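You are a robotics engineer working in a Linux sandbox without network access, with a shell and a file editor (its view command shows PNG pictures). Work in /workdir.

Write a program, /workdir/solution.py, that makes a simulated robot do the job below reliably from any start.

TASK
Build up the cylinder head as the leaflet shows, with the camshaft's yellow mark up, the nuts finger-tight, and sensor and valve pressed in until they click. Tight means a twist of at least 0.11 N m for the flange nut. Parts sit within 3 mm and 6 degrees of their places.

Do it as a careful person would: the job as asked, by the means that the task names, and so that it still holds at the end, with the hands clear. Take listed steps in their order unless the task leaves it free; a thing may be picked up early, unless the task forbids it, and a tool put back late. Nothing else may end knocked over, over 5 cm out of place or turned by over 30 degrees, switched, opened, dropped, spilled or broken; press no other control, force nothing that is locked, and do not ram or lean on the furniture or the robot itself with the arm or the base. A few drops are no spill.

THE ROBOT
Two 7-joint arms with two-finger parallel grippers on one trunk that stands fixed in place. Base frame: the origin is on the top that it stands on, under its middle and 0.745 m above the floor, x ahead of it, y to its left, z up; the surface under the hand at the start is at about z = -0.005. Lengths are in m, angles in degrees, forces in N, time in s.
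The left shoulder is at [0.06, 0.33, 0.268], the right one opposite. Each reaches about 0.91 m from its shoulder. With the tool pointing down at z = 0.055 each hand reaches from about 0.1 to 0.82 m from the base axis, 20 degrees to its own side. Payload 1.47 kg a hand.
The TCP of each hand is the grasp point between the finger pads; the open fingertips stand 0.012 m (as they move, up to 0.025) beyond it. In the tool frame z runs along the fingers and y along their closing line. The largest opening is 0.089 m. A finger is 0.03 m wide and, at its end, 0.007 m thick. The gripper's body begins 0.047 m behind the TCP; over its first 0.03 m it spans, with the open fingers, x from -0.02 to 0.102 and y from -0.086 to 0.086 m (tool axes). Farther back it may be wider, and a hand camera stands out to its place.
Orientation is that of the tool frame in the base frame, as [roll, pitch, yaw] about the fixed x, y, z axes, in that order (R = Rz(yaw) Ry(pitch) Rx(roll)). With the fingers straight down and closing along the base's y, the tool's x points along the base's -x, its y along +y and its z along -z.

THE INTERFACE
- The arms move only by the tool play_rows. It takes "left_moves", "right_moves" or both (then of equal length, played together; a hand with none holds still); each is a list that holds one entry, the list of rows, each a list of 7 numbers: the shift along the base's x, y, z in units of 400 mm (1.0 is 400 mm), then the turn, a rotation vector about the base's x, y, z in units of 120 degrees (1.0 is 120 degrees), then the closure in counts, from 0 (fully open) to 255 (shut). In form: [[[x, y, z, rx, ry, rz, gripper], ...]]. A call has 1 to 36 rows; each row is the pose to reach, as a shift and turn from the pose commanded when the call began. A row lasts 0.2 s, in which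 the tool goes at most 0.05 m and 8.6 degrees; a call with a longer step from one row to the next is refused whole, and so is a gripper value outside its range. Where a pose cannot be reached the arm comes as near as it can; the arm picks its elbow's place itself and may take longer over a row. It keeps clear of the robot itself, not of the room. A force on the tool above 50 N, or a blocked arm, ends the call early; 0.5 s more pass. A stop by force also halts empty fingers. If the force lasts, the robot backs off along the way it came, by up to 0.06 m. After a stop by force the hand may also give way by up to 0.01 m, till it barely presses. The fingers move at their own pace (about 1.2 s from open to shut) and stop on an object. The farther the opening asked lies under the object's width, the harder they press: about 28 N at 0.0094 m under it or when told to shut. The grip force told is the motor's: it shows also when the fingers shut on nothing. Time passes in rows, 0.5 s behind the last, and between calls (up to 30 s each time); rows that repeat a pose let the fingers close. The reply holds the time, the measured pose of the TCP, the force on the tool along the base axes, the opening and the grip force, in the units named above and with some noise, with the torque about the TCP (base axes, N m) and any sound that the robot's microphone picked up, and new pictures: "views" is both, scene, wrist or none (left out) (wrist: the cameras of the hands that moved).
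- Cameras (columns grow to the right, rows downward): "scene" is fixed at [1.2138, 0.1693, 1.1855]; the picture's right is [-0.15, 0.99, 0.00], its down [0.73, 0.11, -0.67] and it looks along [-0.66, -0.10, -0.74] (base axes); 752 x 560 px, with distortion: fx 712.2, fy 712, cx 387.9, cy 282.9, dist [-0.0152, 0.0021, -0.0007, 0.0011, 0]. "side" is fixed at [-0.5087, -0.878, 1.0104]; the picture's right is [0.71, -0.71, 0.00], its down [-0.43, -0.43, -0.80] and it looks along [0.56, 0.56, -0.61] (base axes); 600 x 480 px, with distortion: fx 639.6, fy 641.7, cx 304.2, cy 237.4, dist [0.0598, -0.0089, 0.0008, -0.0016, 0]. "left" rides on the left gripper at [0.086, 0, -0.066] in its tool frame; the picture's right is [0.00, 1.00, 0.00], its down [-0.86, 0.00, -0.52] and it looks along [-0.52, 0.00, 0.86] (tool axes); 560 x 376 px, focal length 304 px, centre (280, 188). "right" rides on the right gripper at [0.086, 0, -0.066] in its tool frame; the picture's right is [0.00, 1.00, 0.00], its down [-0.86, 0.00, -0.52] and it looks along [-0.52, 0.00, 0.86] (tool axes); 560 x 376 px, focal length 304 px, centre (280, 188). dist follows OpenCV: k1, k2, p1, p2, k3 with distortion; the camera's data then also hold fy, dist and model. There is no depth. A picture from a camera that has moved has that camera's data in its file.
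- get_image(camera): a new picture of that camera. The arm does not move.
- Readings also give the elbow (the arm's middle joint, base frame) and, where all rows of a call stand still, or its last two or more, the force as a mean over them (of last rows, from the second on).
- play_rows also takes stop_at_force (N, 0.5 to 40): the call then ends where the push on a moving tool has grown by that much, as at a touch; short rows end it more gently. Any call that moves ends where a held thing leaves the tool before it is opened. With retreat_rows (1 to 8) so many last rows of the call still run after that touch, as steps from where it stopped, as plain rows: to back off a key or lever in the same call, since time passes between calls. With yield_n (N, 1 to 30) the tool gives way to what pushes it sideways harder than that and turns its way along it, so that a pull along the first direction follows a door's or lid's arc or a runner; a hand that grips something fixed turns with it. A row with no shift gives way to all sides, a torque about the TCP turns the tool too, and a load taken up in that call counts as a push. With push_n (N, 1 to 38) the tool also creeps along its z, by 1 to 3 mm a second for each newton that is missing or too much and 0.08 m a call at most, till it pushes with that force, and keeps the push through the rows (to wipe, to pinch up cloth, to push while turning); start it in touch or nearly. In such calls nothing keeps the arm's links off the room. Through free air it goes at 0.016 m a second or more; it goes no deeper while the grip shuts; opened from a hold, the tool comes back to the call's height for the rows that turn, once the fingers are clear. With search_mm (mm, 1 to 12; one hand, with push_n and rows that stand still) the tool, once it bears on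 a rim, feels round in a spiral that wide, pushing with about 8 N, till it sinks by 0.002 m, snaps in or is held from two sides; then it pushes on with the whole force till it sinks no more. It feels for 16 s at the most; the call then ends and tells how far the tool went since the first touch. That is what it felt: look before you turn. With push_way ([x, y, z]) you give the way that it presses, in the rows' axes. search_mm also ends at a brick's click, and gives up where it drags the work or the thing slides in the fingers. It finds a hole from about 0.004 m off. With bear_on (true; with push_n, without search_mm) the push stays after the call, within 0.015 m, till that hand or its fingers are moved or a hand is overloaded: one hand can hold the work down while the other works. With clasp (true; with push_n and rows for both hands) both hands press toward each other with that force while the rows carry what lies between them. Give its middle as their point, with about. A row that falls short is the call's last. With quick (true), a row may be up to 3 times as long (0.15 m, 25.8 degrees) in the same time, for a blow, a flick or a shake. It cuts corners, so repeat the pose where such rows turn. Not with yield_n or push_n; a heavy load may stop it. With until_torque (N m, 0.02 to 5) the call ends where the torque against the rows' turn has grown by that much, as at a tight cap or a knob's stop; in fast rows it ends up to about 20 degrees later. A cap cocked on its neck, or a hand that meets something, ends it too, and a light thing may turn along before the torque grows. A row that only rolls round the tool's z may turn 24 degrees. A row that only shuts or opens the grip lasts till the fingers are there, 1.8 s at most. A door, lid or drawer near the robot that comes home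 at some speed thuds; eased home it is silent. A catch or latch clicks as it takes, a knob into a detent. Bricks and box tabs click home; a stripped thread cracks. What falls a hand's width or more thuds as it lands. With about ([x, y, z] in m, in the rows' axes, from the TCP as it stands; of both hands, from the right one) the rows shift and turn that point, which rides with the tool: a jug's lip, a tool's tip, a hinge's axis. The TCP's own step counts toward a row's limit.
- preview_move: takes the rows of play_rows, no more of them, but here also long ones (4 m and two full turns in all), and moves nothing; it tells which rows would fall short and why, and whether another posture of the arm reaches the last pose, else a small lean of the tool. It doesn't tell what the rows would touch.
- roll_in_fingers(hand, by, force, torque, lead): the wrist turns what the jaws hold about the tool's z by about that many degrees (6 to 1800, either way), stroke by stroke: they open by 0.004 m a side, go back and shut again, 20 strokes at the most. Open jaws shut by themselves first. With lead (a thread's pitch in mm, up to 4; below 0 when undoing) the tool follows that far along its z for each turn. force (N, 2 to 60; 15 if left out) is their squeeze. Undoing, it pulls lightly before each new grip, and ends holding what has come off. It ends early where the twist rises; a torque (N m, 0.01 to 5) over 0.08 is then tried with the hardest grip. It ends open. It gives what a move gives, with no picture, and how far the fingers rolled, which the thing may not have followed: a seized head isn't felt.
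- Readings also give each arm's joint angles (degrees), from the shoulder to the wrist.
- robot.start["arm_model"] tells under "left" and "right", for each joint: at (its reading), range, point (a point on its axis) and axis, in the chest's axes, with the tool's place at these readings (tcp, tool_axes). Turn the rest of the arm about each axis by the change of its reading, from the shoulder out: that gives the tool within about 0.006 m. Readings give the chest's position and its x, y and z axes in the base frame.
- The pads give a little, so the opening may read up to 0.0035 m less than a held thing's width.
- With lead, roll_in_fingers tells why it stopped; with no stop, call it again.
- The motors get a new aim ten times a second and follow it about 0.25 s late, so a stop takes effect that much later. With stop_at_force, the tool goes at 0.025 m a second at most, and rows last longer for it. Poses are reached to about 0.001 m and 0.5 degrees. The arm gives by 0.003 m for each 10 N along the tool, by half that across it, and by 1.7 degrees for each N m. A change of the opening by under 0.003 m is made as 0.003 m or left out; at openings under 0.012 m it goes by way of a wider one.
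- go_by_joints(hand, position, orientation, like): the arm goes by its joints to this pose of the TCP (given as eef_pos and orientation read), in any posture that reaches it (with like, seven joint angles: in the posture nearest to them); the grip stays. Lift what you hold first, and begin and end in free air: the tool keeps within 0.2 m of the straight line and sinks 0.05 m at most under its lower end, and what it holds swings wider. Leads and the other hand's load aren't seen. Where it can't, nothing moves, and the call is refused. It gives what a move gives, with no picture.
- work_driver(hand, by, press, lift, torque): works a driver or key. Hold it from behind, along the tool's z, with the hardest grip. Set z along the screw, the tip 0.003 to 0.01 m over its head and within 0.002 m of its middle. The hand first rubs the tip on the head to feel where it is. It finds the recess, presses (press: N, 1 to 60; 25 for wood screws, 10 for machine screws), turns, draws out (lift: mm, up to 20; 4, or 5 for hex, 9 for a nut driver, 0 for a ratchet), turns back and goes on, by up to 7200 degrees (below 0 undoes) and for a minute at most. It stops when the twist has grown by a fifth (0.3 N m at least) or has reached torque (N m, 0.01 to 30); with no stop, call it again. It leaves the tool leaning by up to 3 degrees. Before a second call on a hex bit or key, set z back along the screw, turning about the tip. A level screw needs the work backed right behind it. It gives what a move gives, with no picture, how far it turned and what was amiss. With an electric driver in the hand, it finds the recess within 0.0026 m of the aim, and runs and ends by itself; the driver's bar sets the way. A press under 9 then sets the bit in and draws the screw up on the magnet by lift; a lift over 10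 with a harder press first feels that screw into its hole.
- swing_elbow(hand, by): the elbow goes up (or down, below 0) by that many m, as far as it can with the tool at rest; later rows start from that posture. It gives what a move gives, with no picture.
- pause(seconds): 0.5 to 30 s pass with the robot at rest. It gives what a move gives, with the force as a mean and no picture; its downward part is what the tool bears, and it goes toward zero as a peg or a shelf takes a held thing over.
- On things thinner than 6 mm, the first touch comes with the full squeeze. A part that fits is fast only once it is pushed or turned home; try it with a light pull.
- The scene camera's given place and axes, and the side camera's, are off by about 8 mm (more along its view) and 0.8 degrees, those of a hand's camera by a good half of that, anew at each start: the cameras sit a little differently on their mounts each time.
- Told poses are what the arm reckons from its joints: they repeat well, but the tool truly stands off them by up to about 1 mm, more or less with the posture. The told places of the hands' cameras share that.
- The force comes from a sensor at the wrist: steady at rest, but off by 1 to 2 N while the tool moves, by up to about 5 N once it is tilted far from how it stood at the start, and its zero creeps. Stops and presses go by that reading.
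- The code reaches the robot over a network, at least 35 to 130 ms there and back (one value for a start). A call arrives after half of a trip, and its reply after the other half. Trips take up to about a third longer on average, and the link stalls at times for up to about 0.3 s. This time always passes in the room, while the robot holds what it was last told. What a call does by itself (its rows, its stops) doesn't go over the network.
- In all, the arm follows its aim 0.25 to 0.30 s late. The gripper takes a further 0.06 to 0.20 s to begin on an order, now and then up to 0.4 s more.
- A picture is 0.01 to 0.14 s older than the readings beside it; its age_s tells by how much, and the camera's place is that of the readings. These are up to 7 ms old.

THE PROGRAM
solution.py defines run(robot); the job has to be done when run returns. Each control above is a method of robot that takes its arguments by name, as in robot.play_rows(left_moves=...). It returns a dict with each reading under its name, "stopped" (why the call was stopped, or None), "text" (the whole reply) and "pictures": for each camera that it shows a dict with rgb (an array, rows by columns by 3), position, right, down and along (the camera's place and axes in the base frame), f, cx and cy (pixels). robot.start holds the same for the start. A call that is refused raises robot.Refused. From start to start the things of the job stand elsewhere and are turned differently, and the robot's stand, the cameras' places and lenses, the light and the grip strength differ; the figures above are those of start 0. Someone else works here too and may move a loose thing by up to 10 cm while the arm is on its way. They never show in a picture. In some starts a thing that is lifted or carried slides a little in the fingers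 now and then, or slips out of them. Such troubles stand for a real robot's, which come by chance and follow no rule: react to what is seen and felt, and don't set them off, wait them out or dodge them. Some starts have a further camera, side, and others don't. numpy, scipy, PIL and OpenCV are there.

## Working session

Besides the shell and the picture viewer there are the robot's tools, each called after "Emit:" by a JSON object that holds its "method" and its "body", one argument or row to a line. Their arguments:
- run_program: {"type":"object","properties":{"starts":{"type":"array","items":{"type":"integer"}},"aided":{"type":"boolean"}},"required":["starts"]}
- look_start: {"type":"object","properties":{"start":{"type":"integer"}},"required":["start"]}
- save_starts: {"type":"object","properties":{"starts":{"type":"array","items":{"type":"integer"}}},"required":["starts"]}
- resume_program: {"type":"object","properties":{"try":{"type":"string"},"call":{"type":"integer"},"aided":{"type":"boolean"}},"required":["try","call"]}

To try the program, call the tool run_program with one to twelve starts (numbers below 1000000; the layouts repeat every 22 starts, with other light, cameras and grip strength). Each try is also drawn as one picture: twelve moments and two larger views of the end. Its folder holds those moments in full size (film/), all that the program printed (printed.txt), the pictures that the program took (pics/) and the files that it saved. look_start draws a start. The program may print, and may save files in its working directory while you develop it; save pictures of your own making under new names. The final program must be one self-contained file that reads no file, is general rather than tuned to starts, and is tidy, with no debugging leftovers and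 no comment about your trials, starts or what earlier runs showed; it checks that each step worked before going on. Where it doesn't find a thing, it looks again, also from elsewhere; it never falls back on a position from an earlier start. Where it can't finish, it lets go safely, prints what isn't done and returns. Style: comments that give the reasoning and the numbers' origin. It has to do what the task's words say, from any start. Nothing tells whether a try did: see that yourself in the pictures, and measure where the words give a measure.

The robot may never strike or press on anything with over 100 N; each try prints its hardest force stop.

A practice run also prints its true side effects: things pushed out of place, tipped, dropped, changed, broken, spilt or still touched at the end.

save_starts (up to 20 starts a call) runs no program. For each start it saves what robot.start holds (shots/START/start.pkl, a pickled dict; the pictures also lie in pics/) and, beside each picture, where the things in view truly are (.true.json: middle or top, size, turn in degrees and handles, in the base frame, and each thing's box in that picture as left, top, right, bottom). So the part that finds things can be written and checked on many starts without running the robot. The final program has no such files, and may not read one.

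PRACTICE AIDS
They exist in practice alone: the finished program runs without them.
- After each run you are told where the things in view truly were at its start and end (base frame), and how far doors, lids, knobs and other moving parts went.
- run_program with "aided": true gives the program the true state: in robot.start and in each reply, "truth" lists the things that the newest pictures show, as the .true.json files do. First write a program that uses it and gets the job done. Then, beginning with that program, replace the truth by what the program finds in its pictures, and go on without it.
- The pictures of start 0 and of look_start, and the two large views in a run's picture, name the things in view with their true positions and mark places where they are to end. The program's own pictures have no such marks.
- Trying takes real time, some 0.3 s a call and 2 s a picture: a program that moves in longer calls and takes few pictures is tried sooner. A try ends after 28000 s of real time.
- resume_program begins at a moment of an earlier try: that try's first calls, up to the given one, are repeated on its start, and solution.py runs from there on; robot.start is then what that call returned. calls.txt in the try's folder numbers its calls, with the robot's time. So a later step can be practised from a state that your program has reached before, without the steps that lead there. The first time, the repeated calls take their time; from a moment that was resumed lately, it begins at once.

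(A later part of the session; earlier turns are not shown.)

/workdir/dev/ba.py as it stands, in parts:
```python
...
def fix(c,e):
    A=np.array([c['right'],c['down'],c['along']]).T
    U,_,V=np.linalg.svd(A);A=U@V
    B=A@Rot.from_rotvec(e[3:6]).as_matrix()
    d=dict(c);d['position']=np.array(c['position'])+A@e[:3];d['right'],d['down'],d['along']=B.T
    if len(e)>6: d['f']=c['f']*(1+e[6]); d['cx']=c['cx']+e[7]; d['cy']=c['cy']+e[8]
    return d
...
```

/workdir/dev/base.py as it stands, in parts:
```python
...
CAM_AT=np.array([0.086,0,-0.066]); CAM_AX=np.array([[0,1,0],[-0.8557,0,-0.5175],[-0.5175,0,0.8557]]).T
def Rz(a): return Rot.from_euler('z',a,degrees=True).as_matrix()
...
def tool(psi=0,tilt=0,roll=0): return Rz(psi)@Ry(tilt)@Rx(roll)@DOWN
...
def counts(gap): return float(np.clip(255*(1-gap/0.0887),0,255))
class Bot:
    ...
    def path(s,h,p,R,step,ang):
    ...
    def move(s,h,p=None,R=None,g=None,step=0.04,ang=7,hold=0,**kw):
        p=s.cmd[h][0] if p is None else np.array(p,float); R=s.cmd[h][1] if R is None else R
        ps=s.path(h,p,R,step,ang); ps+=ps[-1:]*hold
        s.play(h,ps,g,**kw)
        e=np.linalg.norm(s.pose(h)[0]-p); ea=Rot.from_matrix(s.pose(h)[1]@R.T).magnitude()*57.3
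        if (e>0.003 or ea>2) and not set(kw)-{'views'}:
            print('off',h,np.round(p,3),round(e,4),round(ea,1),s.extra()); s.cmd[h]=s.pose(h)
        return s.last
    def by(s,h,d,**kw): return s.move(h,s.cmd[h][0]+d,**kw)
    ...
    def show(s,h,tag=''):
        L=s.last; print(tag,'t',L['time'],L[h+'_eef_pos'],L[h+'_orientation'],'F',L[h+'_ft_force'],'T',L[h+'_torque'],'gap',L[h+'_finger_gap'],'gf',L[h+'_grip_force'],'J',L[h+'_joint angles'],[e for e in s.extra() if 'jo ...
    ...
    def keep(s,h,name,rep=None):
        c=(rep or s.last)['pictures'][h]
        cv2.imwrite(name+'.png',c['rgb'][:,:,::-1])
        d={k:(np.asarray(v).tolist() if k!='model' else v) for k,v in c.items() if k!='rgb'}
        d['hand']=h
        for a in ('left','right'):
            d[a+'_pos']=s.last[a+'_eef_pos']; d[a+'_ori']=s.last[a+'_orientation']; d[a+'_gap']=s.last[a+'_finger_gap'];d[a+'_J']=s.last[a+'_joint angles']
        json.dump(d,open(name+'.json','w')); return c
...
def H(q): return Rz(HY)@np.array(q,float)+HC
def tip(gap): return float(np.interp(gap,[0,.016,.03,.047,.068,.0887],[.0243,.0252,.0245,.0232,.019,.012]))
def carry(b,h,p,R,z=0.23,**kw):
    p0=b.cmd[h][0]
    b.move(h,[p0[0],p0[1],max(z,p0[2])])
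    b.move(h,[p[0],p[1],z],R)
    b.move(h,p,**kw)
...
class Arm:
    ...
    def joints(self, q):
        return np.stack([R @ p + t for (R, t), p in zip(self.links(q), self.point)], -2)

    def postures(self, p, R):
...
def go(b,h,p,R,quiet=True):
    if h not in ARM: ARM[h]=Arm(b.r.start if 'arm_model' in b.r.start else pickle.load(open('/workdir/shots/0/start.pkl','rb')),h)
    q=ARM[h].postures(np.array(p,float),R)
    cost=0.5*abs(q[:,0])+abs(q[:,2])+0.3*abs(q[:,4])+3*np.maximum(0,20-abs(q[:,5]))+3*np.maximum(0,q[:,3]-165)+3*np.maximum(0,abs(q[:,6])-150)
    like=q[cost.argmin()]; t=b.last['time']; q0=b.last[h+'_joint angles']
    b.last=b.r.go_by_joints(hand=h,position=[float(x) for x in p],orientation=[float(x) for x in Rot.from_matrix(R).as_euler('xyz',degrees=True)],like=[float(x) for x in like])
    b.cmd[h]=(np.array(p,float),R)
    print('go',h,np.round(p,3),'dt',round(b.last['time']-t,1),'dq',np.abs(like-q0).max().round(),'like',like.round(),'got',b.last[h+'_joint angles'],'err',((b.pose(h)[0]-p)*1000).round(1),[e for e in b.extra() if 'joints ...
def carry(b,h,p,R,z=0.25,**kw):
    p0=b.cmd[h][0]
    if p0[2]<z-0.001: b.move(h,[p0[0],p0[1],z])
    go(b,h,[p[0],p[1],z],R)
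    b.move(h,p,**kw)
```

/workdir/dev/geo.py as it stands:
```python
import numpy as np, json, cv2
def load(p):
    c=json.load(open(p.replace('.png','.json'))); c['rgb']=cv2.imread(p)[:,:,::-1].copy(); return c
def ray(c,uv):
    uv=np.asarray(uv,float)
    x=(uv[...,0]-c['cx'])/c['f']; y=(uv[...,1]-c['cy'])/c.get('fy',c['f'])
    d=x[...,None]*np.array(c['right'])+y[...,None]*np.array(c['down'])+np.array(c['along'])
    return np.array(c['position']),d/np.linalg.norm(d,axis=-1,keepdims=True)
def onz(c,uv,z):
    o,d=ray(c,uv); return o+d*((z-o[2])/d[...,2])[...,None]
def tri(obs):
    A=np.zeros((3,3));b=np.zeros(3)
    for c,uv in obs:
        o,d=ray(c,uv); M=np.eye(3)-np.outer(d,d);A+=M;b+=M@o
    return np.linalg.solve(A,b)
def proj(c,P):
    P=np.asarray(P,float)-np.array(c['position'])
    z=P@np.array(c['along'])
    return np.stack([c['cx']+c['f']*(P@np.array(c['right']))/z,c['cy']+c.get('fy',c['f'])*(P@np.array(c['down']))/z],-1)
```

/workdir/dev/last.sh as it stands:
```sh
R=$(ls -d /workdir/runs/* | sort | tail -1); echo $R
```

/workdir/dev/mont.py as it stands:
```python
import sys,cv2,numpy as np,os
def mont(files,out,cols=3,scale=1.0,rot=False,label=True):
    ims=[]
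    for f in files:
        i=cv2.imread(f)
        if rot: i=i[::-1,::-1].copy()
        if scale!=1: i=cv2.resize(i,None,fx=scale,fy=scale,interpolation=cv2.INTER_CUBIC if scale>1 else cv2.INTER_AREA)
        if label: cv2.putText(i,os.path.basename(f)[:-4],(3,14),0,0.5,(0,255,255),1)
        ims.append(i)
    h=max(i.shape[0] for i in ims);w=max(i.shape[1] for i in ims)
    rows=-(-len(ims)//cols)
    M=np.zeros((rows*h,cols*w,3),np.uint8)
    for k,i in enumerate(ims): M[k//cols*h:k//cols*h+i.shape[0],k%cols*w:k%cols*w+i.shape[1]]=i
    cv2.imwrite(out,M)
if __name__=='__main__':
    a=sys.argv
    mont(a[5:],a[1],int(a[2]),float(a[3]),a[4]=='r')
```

```bash
cd /workdir && R=runs/013_start0; grep -v '^stopped stopped' $R/printed.txt | cut -c1-330 | head -18; ls $R; python dev/mont.py v/a.png 3 1.0 n $R/nut0_above.png $R/nut0_held.png $R/nut0_over.png $R/nut0_touch.png $R/nut0_roll0.png $R/nut0_after.png  $R/nut1_held.png $R/nut1_touch.png $R/nut1_after.png; tail -2 $R/calls.txt
```

```text
psi 100
go right [ 0.299 -0.314  0.25 ] dt 1.3 dq 24.0 like [  4. -49.  -0. 152.  -0.  77.  84.] got [2.5, -48.9, 0.7, 152.2, 0.8, 77.0, 82.8] err [ 0.  -0.4 -0.4] []
down t 361.6 [0.2991, -0.314, 0.0237] [179.8, 0.2, -80.0] F [0.7, -0.4, 0.3] T [0.07, 0.11, 0.01] gap 0.0292 gf 0.0 J [1.7, -15.6, 2.8, 175.0, 2.6, 20.8, 81.9] []
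grip t 363.5 [0.2991, -0.314, 0.0237] [179.8, 0.2, -80.0] F [0.6, 0.2, 0.2] T [-0.01, 0.08, 0.01] gap 0.015 gf 27.9 J [1.7, -15.6, 2.8, 175.0, 2.6, 20.8, 81.9] []
[([0.439, -0.03, 0.001], -34.0, 0), ([0.352, -0.484, 0.001], -48.0, 0), ([0.17, -0.403, 0.001], 45.0, 0), ([0.299, -0.315, 0.031], -20.0, 0)]
go right [ 0.324 -0.172  0.26 ] dt 1.9 dq 50.0 like [ 30. -33.   1. 142.   0.  72.  33.] got [30.9, -33.3, -0.1, 141.7, 0.2, 71.6, 33.3] err [-0.1  0.8  0.2] []
over t 370.5 [0.3245, -0.1726, 0.205] [-179.9, 0.1, -2.7] F [0.5, -0.3, 0.2] T [0.05, 0.08, 0.02] gap 0.015 gf 28.4 J [30.4, -31.1, 0.3, 149.4, 0.3, 61.7, 33.2] []
touch (tip at 0.2005) t 372.3 [0.3245, -0.1724, 0.1982] [-179.9, 0.1, -2.7] F [0.6, -0.2, 0.6] T [0.03, 0.07, 0.01] gap 0.015 gf 27.9 J [30.4, -30.6, 0.3, 150.3, 0.3, 60.4, 33.2] ["stopped in row 6 (right hand): the force on the tool changed by as much as was asked; the commanded pose now lies on the row's line, as far along as 
[([0.439, -0.03, 0.001], -34.0, 0), ([0.352, -0.484, 0.001], -48.0, 0), ([0.17, -0.403, 0.001], 45.0, 0), ([0.324, -0.172, 0.175], 64.0, 0)]
rolled t 435.3 [0.3246, -0.1728, 0.1941] [179.4, -0.3, -173.2] F [0.3, 0.2, 0.2] T [-0.02, 0.06, 0.02] gap 0.0231 gf 0.1 J [-20.8, -43.6, 45.1, 148.8, 32.2, 68.8, 175.4] ['fingers rolled: 1070.0', 'strokes: 7']
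[([0.439, -0.03, 0.001], -34.0, 0), ([0.352, -0.484, 0.001], -48.0, 0), ([0.17, -0.403, 0.001], 45.0, 0), ([0.324, -0.172, 0.172], 98.0, 0)]
rolled t 495.9 [0.324, -0.1728, 0.1909] [179.5, 0.3, -173.5] F [0.6, 0.4, 0.1] T [-0.07, 0.09, 0.02] gap 0.0211 gf 0.0 J [-20.8, -44.4, 45.6, 149.6, 33.1, 68.1, 175.3] ['fingers rolled: 900.0', 'strokes: 6']
[([0.439, -0.03, 0.001], -34.0, 0), ([0.352, -0.484, 0.001], -48.0, 0), ([0.17, -0.403, 0.001], 45.0, 0), ([0.324, -0.172, 0.168], -83.0, 0)]
rolled t 528.9 [0.3235, -0.1721, 0.1905] [-179.4, 0.6, -29.8] F [0.2, 0.1, 0.1] T [-0.02, 0.03, 0.02] gap 0.0211 gf 0.1 J [10.0, -32.1, 19.0, 151.2, 12.5, 59.9, 49.7] ['fingers rolled: 205.0', 'strokes: 4', 'stopped: the twist at the wrist rose to the torque asked for']
[([0.439, -0.03, 0.001], -34.0, 0), ([0.352, -0.484, 0.001], -48.0, 0), ([0.17, -0.403, 0.001], 45.0, 0), ([0.324, -0.172, 0.168], 61.0, 0)]
[([0.439, -0.03, 0.001], -34.0, 0), ([0.352, -0.484, 0.001], -48.0, 0), ([0.17, -0.403, 0.001], 45.0, 0), ([0.324, -0.172, 0.168], 61.0, 0)]
psi 132
go right [ 0.352 -0.484  0.25 ] dt 1.8 dq 35.0 like [-26. -28.  -2. 140.  -1.  68.  21.] got [-25.6, -28.3, -1.9, 140.0, -1.1, 68.4, 21.2] err [-0.3 -0.5 -0.3] []
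calls.txt
film
film.png
nut0_above.json
nut0_above.png
nut0_after.json
nut0_after.png
nut0_held.json
nut0_held.png
nut0_over.json
nut0_over.png
nut0_roll0.json
nut0_roll0.png
nut0_roll1.json
nut0_roll1.png
nut0_roll2.json
nut0_roll2.png
nut0_touch.json
nut0_touch.png
nut1_above.json
nut1_above.png
nut1_after.json
nut1_after.png
nut1_held.json
nut1_held.png
nut1_over.json
nut1_over.png
nut1_roll0.json
nut1_roll0.png
nut1_roll1.json
nut1_roll1.png
nut1_roll2.json
nut1_roll2.png
nut1_roll3.json
nut1_roll3.png
nut1_touch.json
nut1_touch.png
pics
printed.txt
solution.py
195 714.6 s play_rows
196 715.7 s play_rows
```

View /workdir/v/a.png

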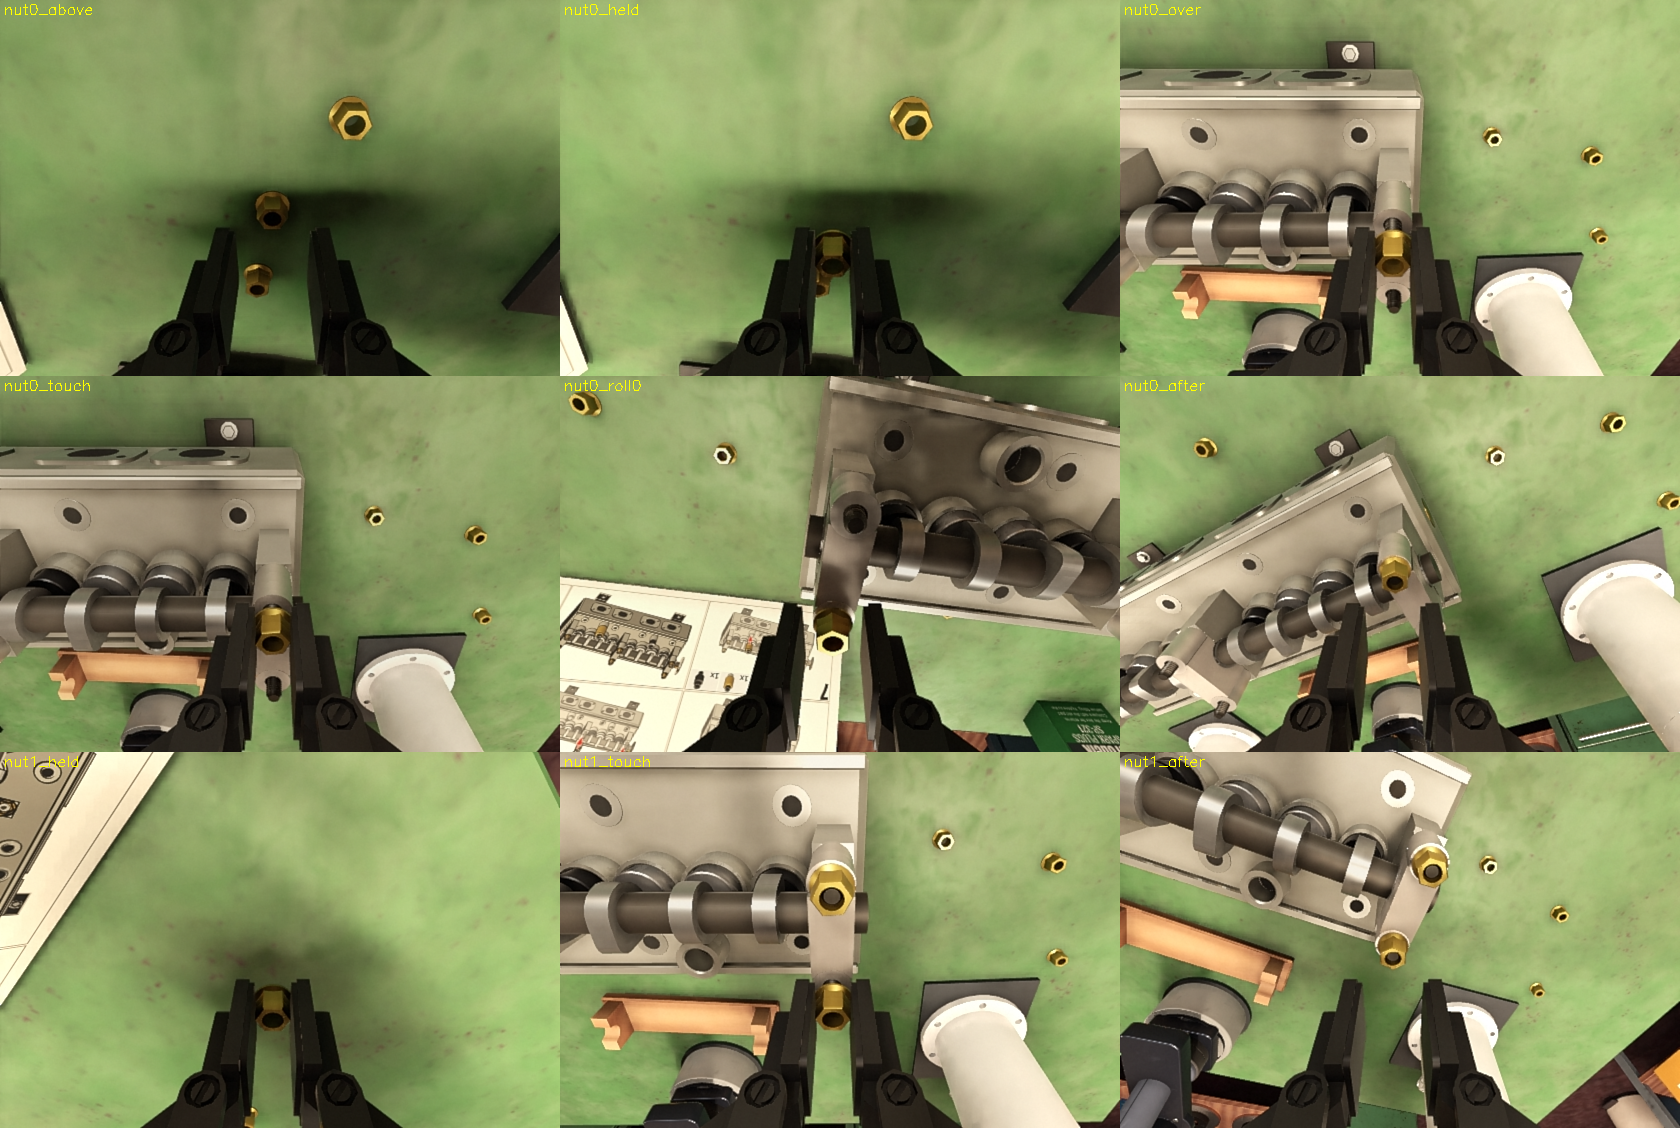

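```bash
cd /workdir
cat > dev/tk.py <<'E'
exec(open('dev/base.py').read())
s=pickle.load(open('shots/0/start.pkl','rb'))
def best(A,p,R):
    q=A.postures(np.array(p),R)
    if len(q)==0: return None
    cost=0.5*abs(q[:,0])+abs(q[:,2])+0.3*abs(q[:,4])+3*np.maximum(0,20-abs(q[:,5]))+3*np.maximum(0,q[:,3]-165)+3*np.maximum(0,abs(q[:,6])-150)
    k=cost.argmin(); return q[k].round(),cost[k].round(),A.joints(q[k])[[3,5]].round(2).tolist()
for h in ('left','right'):
    A=Arm(s,h)
    for y in (.083,-.083):
        for psi in (-90,-60,-30,0,30,60,90):
            R=tool(psi,-45); p=H([-.044,y,.06])-R[:,2]*.015
            print(h,y,psi,best(A,p,R))
A=Arm(s,'left')
for p,a in (((.278,.486),-51),((.222,.186),117)):
    for t in (30,45,55):
        R=tool(a+180,t); print(p,t,best(A,np.array([*p,.012])-R[:,2]*.02,R), best(Arm(s,'right'),np.array([*p,.012])-R[:,2]*.02,R))
        R=tool(a,-t); print(p,-t,best(A,np.array([*p,.012])-R[:,2]*.02,R))
E
python dev/tk.py
```

```text
left 0.083 -90 (array([ 29., -40.,   1., 172.,  66.,  43.,  72.]), np.float64(57.0), [[-0.07, 0.4, 0.53], [0.2, 0.25, 0.36]])
left 0.083 -60 (array([  38.,  -33.,  -27.,  176.,  -97.,  -18., -126.]), np.float64(113.0), [[-0.02, 0.42, 0.54], [0.21, 0.3, 0.31]])
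left 0.083 -30 (array([   6.,  -51.,   37.,  168., -116.,  -20.,  -42.]), np.float64(82.0), [[-0.14, 0.32, 0.49], [0.17, 0.2, 0.38]])
left 0.083 0 (array([ 75., -33.,   0., 166., -60.,  52., -63.]), np.float64(60.0), [[0.03, 0.44, 0.54], [0.11, 0.15, 0.36]])
left 0.083 30 (array([ 79., -13.,  -0., 148., -45.,  70., -45.]), np.float64(54.0), [[0.06, 0.34, 0.57], [0.11, 0.05, 0.38]])
left 0.083 60 (array([  8.,   4.,  66., 131., -33.,  85., -30.]), np.float64(80.0), [[0.09, 0.28, 0.56], [0.17, -0.02, 0.39]])
left 0.083 90 (array([ 55.,  12.,  11., 117., -19.,  94., -18.]), np.float64(44.0), [[0.12, 0.23, 0.54], [0.24, -0.05, 0.39]])
left -0.083 -90 (array([ 25., -13.,  36., 150.,  94.,  27.,  69.]), np.float64(77.0), [[0.02, 0.31, 0.56], [0.19, 0.08, 0.36]])
left -0.083 -60 (array([   8.,  -14.,   51.,  163.,  -25.,  -21., -150.]), np.float64(62.0), [[0.02, 0.29, 0.56], [0.18, 0.13, 0.29]])
left -0.083 -30 (array([ 39., -11.,  31., 149., -78.,  23., -69.]), np.float64(74.0), [[0.03, 0.32, 0.56], [0.15, 0.06, 0.36]])
left -0.083 0 (array([ 69.,   1.,  14., 134., -59.,  56., -57.]), np.float64(66.0), [[0.07, 0.27, 0.56], [0.1, -0.02, 0.37]])
left -0.083 30 (array([ 77.,  16.,   7., 114., -43.,  78., -45.]), np.float64(59.0), [[0.08, 0.2, 0.54], [0.11, -0.11, 0.38]])
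left -0.083 60 (array([ 78.,  30.,   2.,  92., -28.,  96., -33.]), np.float64(50.0), [[0.1, 0.14, 0.5], [0.15, -0.19, 0.38]])
left -0.083 90 (array([ 73.,  41.,  -2.,  72., -13., 110., -18.]), np.float64(42.0), [[0.13, 0.11, 0.45], [0.24, -0.22, 0.39]])
right 0.083 -90 (array([ 71.,  41.,   0.,  73., -14., 109., -18.]), np.float64(40.0), [[0.13, -0.11, 0.46], [0.24, 0.21, 0.39]])
right 0.083 -60 (array([ 75.,  29.,   4.,  92., -29.,  95., -33.]), np.float64(51.0), [[0.1, -0.15, 0.5], [0.16, 0.18, 0.38]])
right 0.083 -30 (array([ 74.,  16.,  10., 114., -44.,  78., -45.]), np.float64(61.0), [[0.09, -0.2, 0.54], [0.11, 0.11, 0.38]])
right 0.083 0 (array([ 88.,  27.,   4., 110., 123., -61., 129.]), np.float64(85.0), [[0.06, -0.15, 0.5], [0.05, 0.14, 0.3]])
right 0.083 30 (array([ 40., -11.,  29., 149., -79.,  22., -69.]), np.float64(72.0), [[0.03, -0.32, 0.56], [0.16, -0.06, 0.36]])
right 0.083 60 (array([   8.,  -13.,   49.,  163.,  -28.,  -22., -150.]), np.float64(61.0), [[0.02, -0.3, 0.56], [0.18, -0.14, 0.29]])
right 0.083 90 (array([ -10.,    8.,   46.,  143.,  -95.,  -30., -132.]), np.float64(79.0), [[0.14, -0.31, 0.55], [0.32, -0.14, 0.3]])
right -0.083 -90 (array([ 58.,  10.,   8., 119., -18.,  93., -18.]), np.float64(42.0), [[0.11, -0.24, 0.55], [0.24, 0.05, 0.39]])
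right -0.083 -60 (array([ -3.,   3.,  78., 132., -32.,  85., -30.]), np.float64(90.0), [[0.09, -0.28, 0.56], [0.16, 0.02, 0.39]])
right -0.083 -30 (array([ 77., -14.,   3., 149., -44.,  70., -45.]), np.float64(55.0), [[0.05, -0.35, 0.56], [0.11, -0.06, 0.38]])
right -0.083 0 (array([ 77., -34.,   1., 167., -59.,  53., -63.]), np.float64(63.0), [[0.03, -0.45, 0.54], [0.1, -0.15, 0.36]])
right -0.083 30 (array([   9.,  -52.,   36.,  167., -123.,  -20.,  -33.]), np.float64(84.0), [[-0.15, -0.33, 0.48], [0.16, -0.19, 0.38]])
right -0.083 60 (array([  14.,  -32.,   -4.,  177.,  -94.,  -31., -126.]), np.float64(77.0), [[-0.05, -0.36, 0.54], [0.21, -0.3, 0.31]])
right -0.083 90 (array([ -11.,   -6.,   15.,  159., -111.,  -51., -144.]), np.float64(53.0), [[0.08, -0.32, 0.56], [0.31, -0.31, 0.3]])
(0.278, 0.486) 30 (array([ -59.,   -4.,    4.,  162.,   47.,   41., -147.]), np.float64(48.0), [[0.08, 0.36, 0.56], [0.2, 0.52, 0.27]]) None
(0.278, 0.486) -30 (array([-59.,  -3.,   5., 162.,  47.,  41.,  33.]), np.float64(48.0), [[0.08, 0.36, 0.56], [0.2, 0.52, 0.28]])
(0.278, 0.486) 45 (array([ -75.,   37.,   -3.,  132., -134.,  -54.,    9.]), np.float64(81.0), [[0.11, 0.54, 0.47], [0.13, 0.68, 0.15]]) None
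(0.278, 0.486) -45 (array([-41.,   8., -24., 154.,  53.,  58.,  18.]), np.float64(61.0), [[0.11, 0.4, 0.55], [0.17, 0.58, 0.25]])
(0.278, 0.486) 55 (array([ -80.,   46.,   -1.,  126., -135.,  -60.,    6.]), np.float64(81.0), [[0.1, 0.57, 0.43], [0.12, 0.69, 0.1]]) None
(0.278, 0.486) -55 (array([-76.,  16.,   5., 149.,  49.,  63.,  15.]), np.float64(57.0), [[0.09, 0.46, 0.54], [0.15, 0.61, 0.23]])
(0.222, 0.186) 30 (array([ 47.,  32.,   5., 124., 170., -54.,  -3.]), np.float64(79.0), [[0.19, 0.18, 0.49], [0.32, 0.01, 0.21]]) (array([  62.,   25.,    7.,  125.,   64.,   21., -108.]), np.float64(57.0), [[0.13, -0.18, 0.51], [0.21, 0.05, 0.25]])
(0.222, 0.186) -30 (array([ 17.,   3.,  32., 153., -10.,  55.,  -6.]), np.float64(43.0), [[0.11, 0.29, 0.56], [0.25, 0.12, 0.28]])
(0.222, 0.186) 45 (array([ 50.,  46.,   2., 111., 170., -68.,  -3.]), np.float64(79.0), [[0.22, 0.14, 0.43], [0.34, -0.03, 0.15]]) (array([ 51.,  44.,  -5., 113., -92., -45.,  33.]), np.float64(58.0), [[0.22, -0.14, 0.44], [0.37, -0.0, 0.16]])
(0.222, 0.186) -45 (array([ 54.,  16.,  -3., 139.,  -8.,  69.,  -6.]), np.float64(32.0), [[0.14, 0.22, 0.53], [0.28, 0.06, 0.25]])
(0.222, 0.186) 55 (array([ 52.,  55.,   1., 103., 170., -77.,  -3.]), np.float64(78.0), [[0.23, 0.12, 0.39], [0.34, -0.05, 0.1]]) (array([ 41.,  50.,   3., 115., -85., -50.,  18.]), np.float64(50.0), [[0.25, -0.16, 0.42], [0.36, -0.03, 0.11]])
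(0.222, 0.186) -55 (array([ 48.,  26.,   4., 130., -11.,  79.,  -3.]), np.float64(31.0), [[0.17, 0.2, 0.51], [0.3, 0.03, 0.23]])
```

```bash
cd /workdir && cat > dev/x10.py <<'E'
def run(robot):
    b=Bot(robot); h='left'
    go(b,'right',[0.3,-0.35,0.33],tool(90))
    b.g[h]=0
    for name,p,psi in (('s',(.278,.486),129),('s',(.278,.486),219),('v',(.222,.186),27),('v',(.222,.186),297)):
        R=tool(psi,10)
        P=np.array([*p,0.005])-R@CAM_AX[:,2]*(0.17 if name=='s' else 0.24)-R@CAM_AT
        carry(b,h,P,R,z=0.3,hold=3,views='wrist'); b.keep(h,f'{name}{psi}')
    b.move(h,[*b.cmd[h][0][:2],0.3])
E
cat dev/base.py dev/x10.py > solution.py
```

```text
(no output)
```

Emit:
{"method": "resume_program", "body": {
  "try": "runs/013_start0",
  "call": 196,
  "aided": true
}}

```text
start 0: the program ran to its end; ended at 750 s after 13 calls; force stops 0; side effects: none; picture: runs/014_start0/film.png
truly, at the start (base frame, m): exhaust tappet middle [0.234, 0.34, 0.008], turned -69.0 degrees; inlet tappet middle [0.353, 0.438, 0.008], turned -10.0 degrees; inlet tappet middle [0.509, 0.204, 0.008], turned 87.0 degrees; exhaust tappet middle [0.29, 0.315, 0.008], turned 175.0 degrees; exhaust tappet middle [0.259, 0.554, 0.008], turned -17.0 degrees; inlet tappet middle [0.538, 0.354, 0.008], turned 62.0 degrees; inlet tappet middle [0.244, 0.266, 0.008], turned 120.0 degrees; exhaust tappet middle [0.243, 0.401, 0.008], turned -116.0 degrees; camshaft middle [0.108, 0.014, 0.034], turned -96.0 degrees; bearing cap middle [0.505, -0.094, 0.008], turned 160.0 degrees; bearing cap middle [0.176, -0.196, 0.008], turned 164.0 degrees; bearing cap middle [0.241, -0.265, 0.008], turned -153.0 degrees; flange nut middle [0.439, -0.03, 0.001], turned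 -34.0 degrees; flange nut middle [0.352, -0.484, 0.001], turned -48.0 degrees; flange nut middle [0.17, -0.403, 0.001], turned 45.0 degrees; flange nut middle [0.299, -0.314, 0.001], turned -20.0 degrees
truly, at the end (base frame, m): exhaust tappet middle [0.313, 0.133, 0.106], turned -72.0 degrees; inlet tappet middle [0.303, -0.105, 0.106], turned -11.0 degrees; inlet tappet middle [0.305, -0.069, 0.106], turned 84.0 degrees; exhaust tappet middle [0.309, 0.026, 0.106], turned 172.0 degrees; exhaust tappet middle [0.301, -0.141, 0.106], turned -16.0 degrees; inlet tappet middle [0.346, 0.198, 0.009], turned -152.0 degrees; inlet tappet middle [0.312, 0.097, 0.106], turned 118.0 degrees; exhaust tappet middle [0.306, -0.034, 0.106], turned -123.0 degrees; camshaft middle [0.308, 0.005, 0.135], turned -93.0 degrees; bearing cap middle [0.314, 0.163, 0.149], turned 88.0 degrees; bearing cap middle [0.308, -0.003, 0.149], turned 88.0 degrees; bearing cap middle [0.301, -0.17, 0.149], turned -93.0 degrees; flange nut middle [0.439, -0.03, 0.001], turned -34.0 degrees; flange nut middle [0.276, -0.17, 0.168], turned -12.0 degrees; flange nut middle [0.17, -0.403, 0.001], turned 45.0 degrees; flange nut middle [0.324, -0.172, 0.168], turned 61.0 degrees
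go right [ 0.3  -0.35  0.33] dt 2.4 dq 75.0 like [ -2. -47.  -2. 138.  -1.  89.  87.] got [-3.3, -47.4, -0.9, 138.4, -0.8, 88.8, 86.2] err [-0.4 -0.5  0.1] []
go left [0.271 0.495 0.3  ] dt 2.7 dq 96.0 like [-46. -42.  -0. 141.  10.  83. -99.] got [-43.2, -41.8, -2.7, 140.7, 8.4, 82.3, -97.5] err [ 0.4 -0.3  0. ] []
go left [0.269 0.479 0.3  ] dt 3.1 dq 103.0 like [-32. -55.  -2. 149.  -2.  76.   6.] got [-31.8, -54.7, -1.9, 149.3, -2.6, 75.5, 6.4] err [ 0.4 -0.   0.3] []
go left [0.21 0.18 0.3 ] dt 3.3 dq 127.0 like [  32.  -51.    2.  144.   10.   91. -120.] got [34.0, -50.6, 0.5, 144.3, 9.1, 91.1, -119.1] err [-0.  -0.4 -0.1] []
go left [0.216 0.198 0.3  ] dt 6.1 dq 269.0 like [ 25. -48.  12. 142.   4.  95. 150.] got [26.1, -48.2, 11.7, 141.6, 3.9, 94.8, 150.5] err [ 0.5 -0.2 -0.1] []
```

```bash
cd /workdir; R=$(bash dev/last.sh); python dev/mont.py v/a.png 2 1.5 n $R/s129.png $R/s219.png $R/v27.png $R/v297.png; tail -1 $R/calls.txt
```

```text
209 750.3 s play_rows
```

View /workdir/v/a.png

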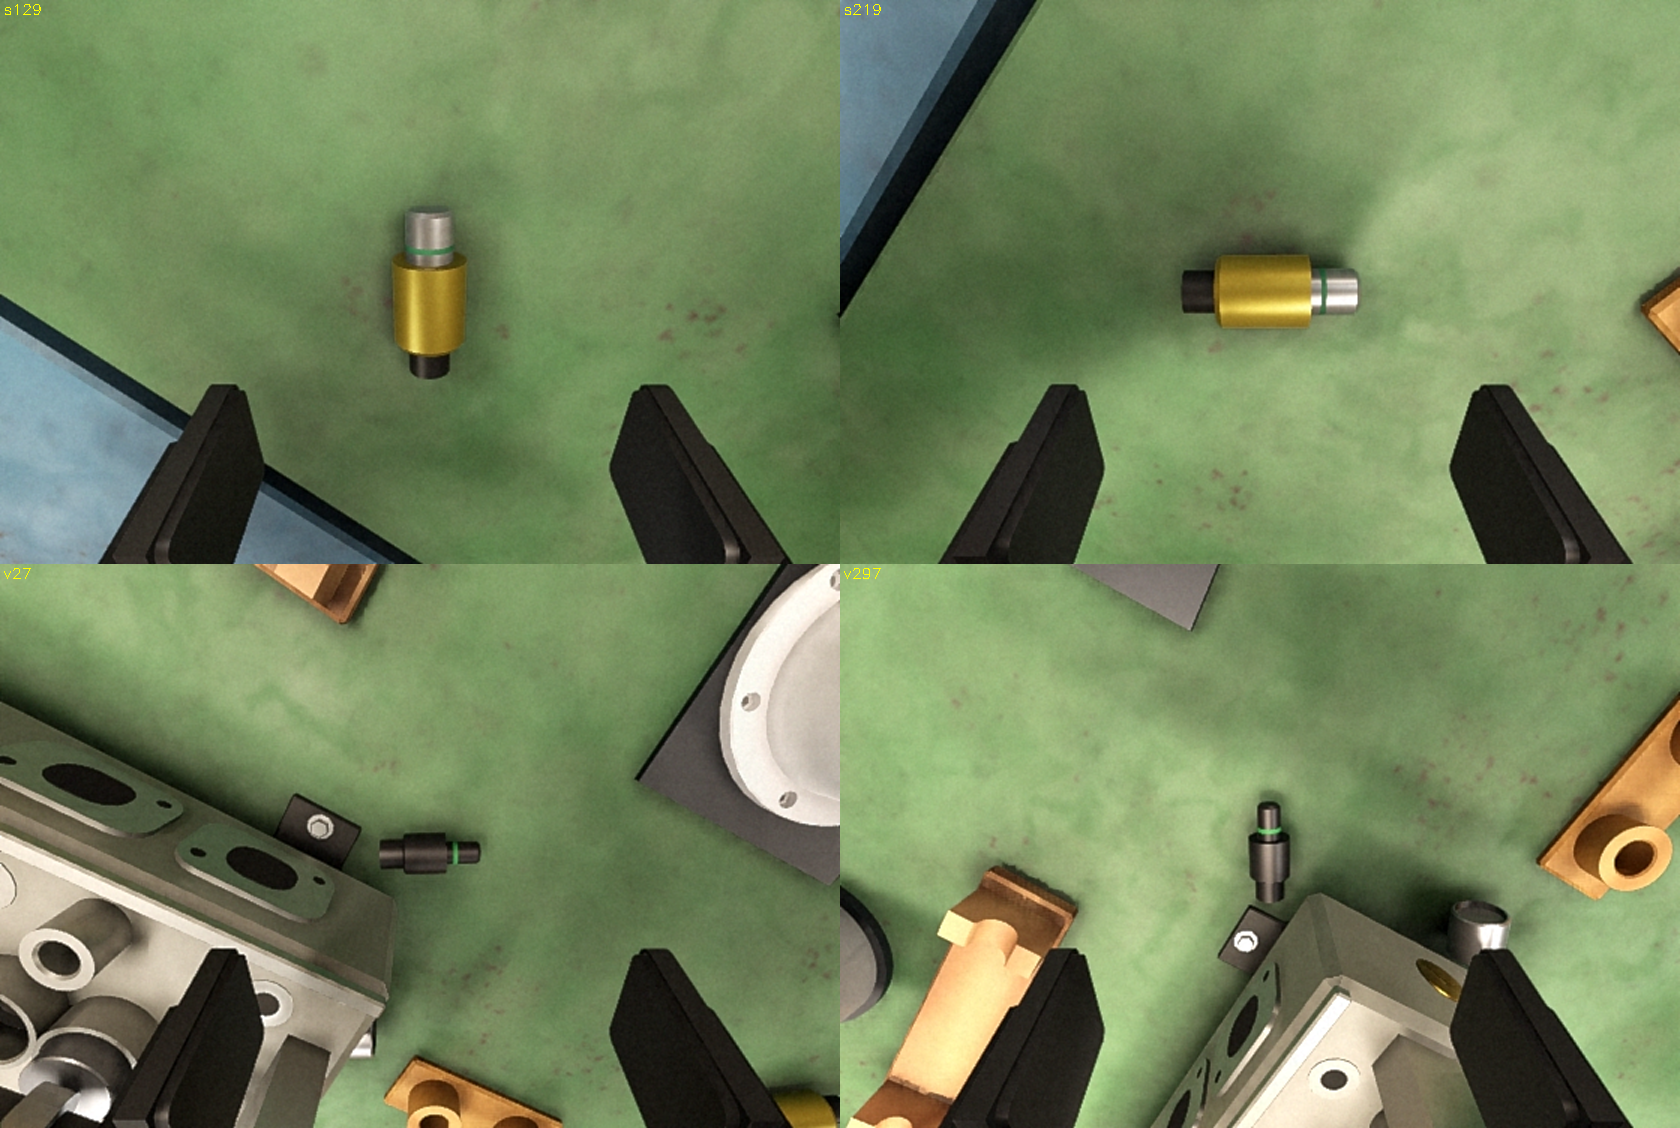

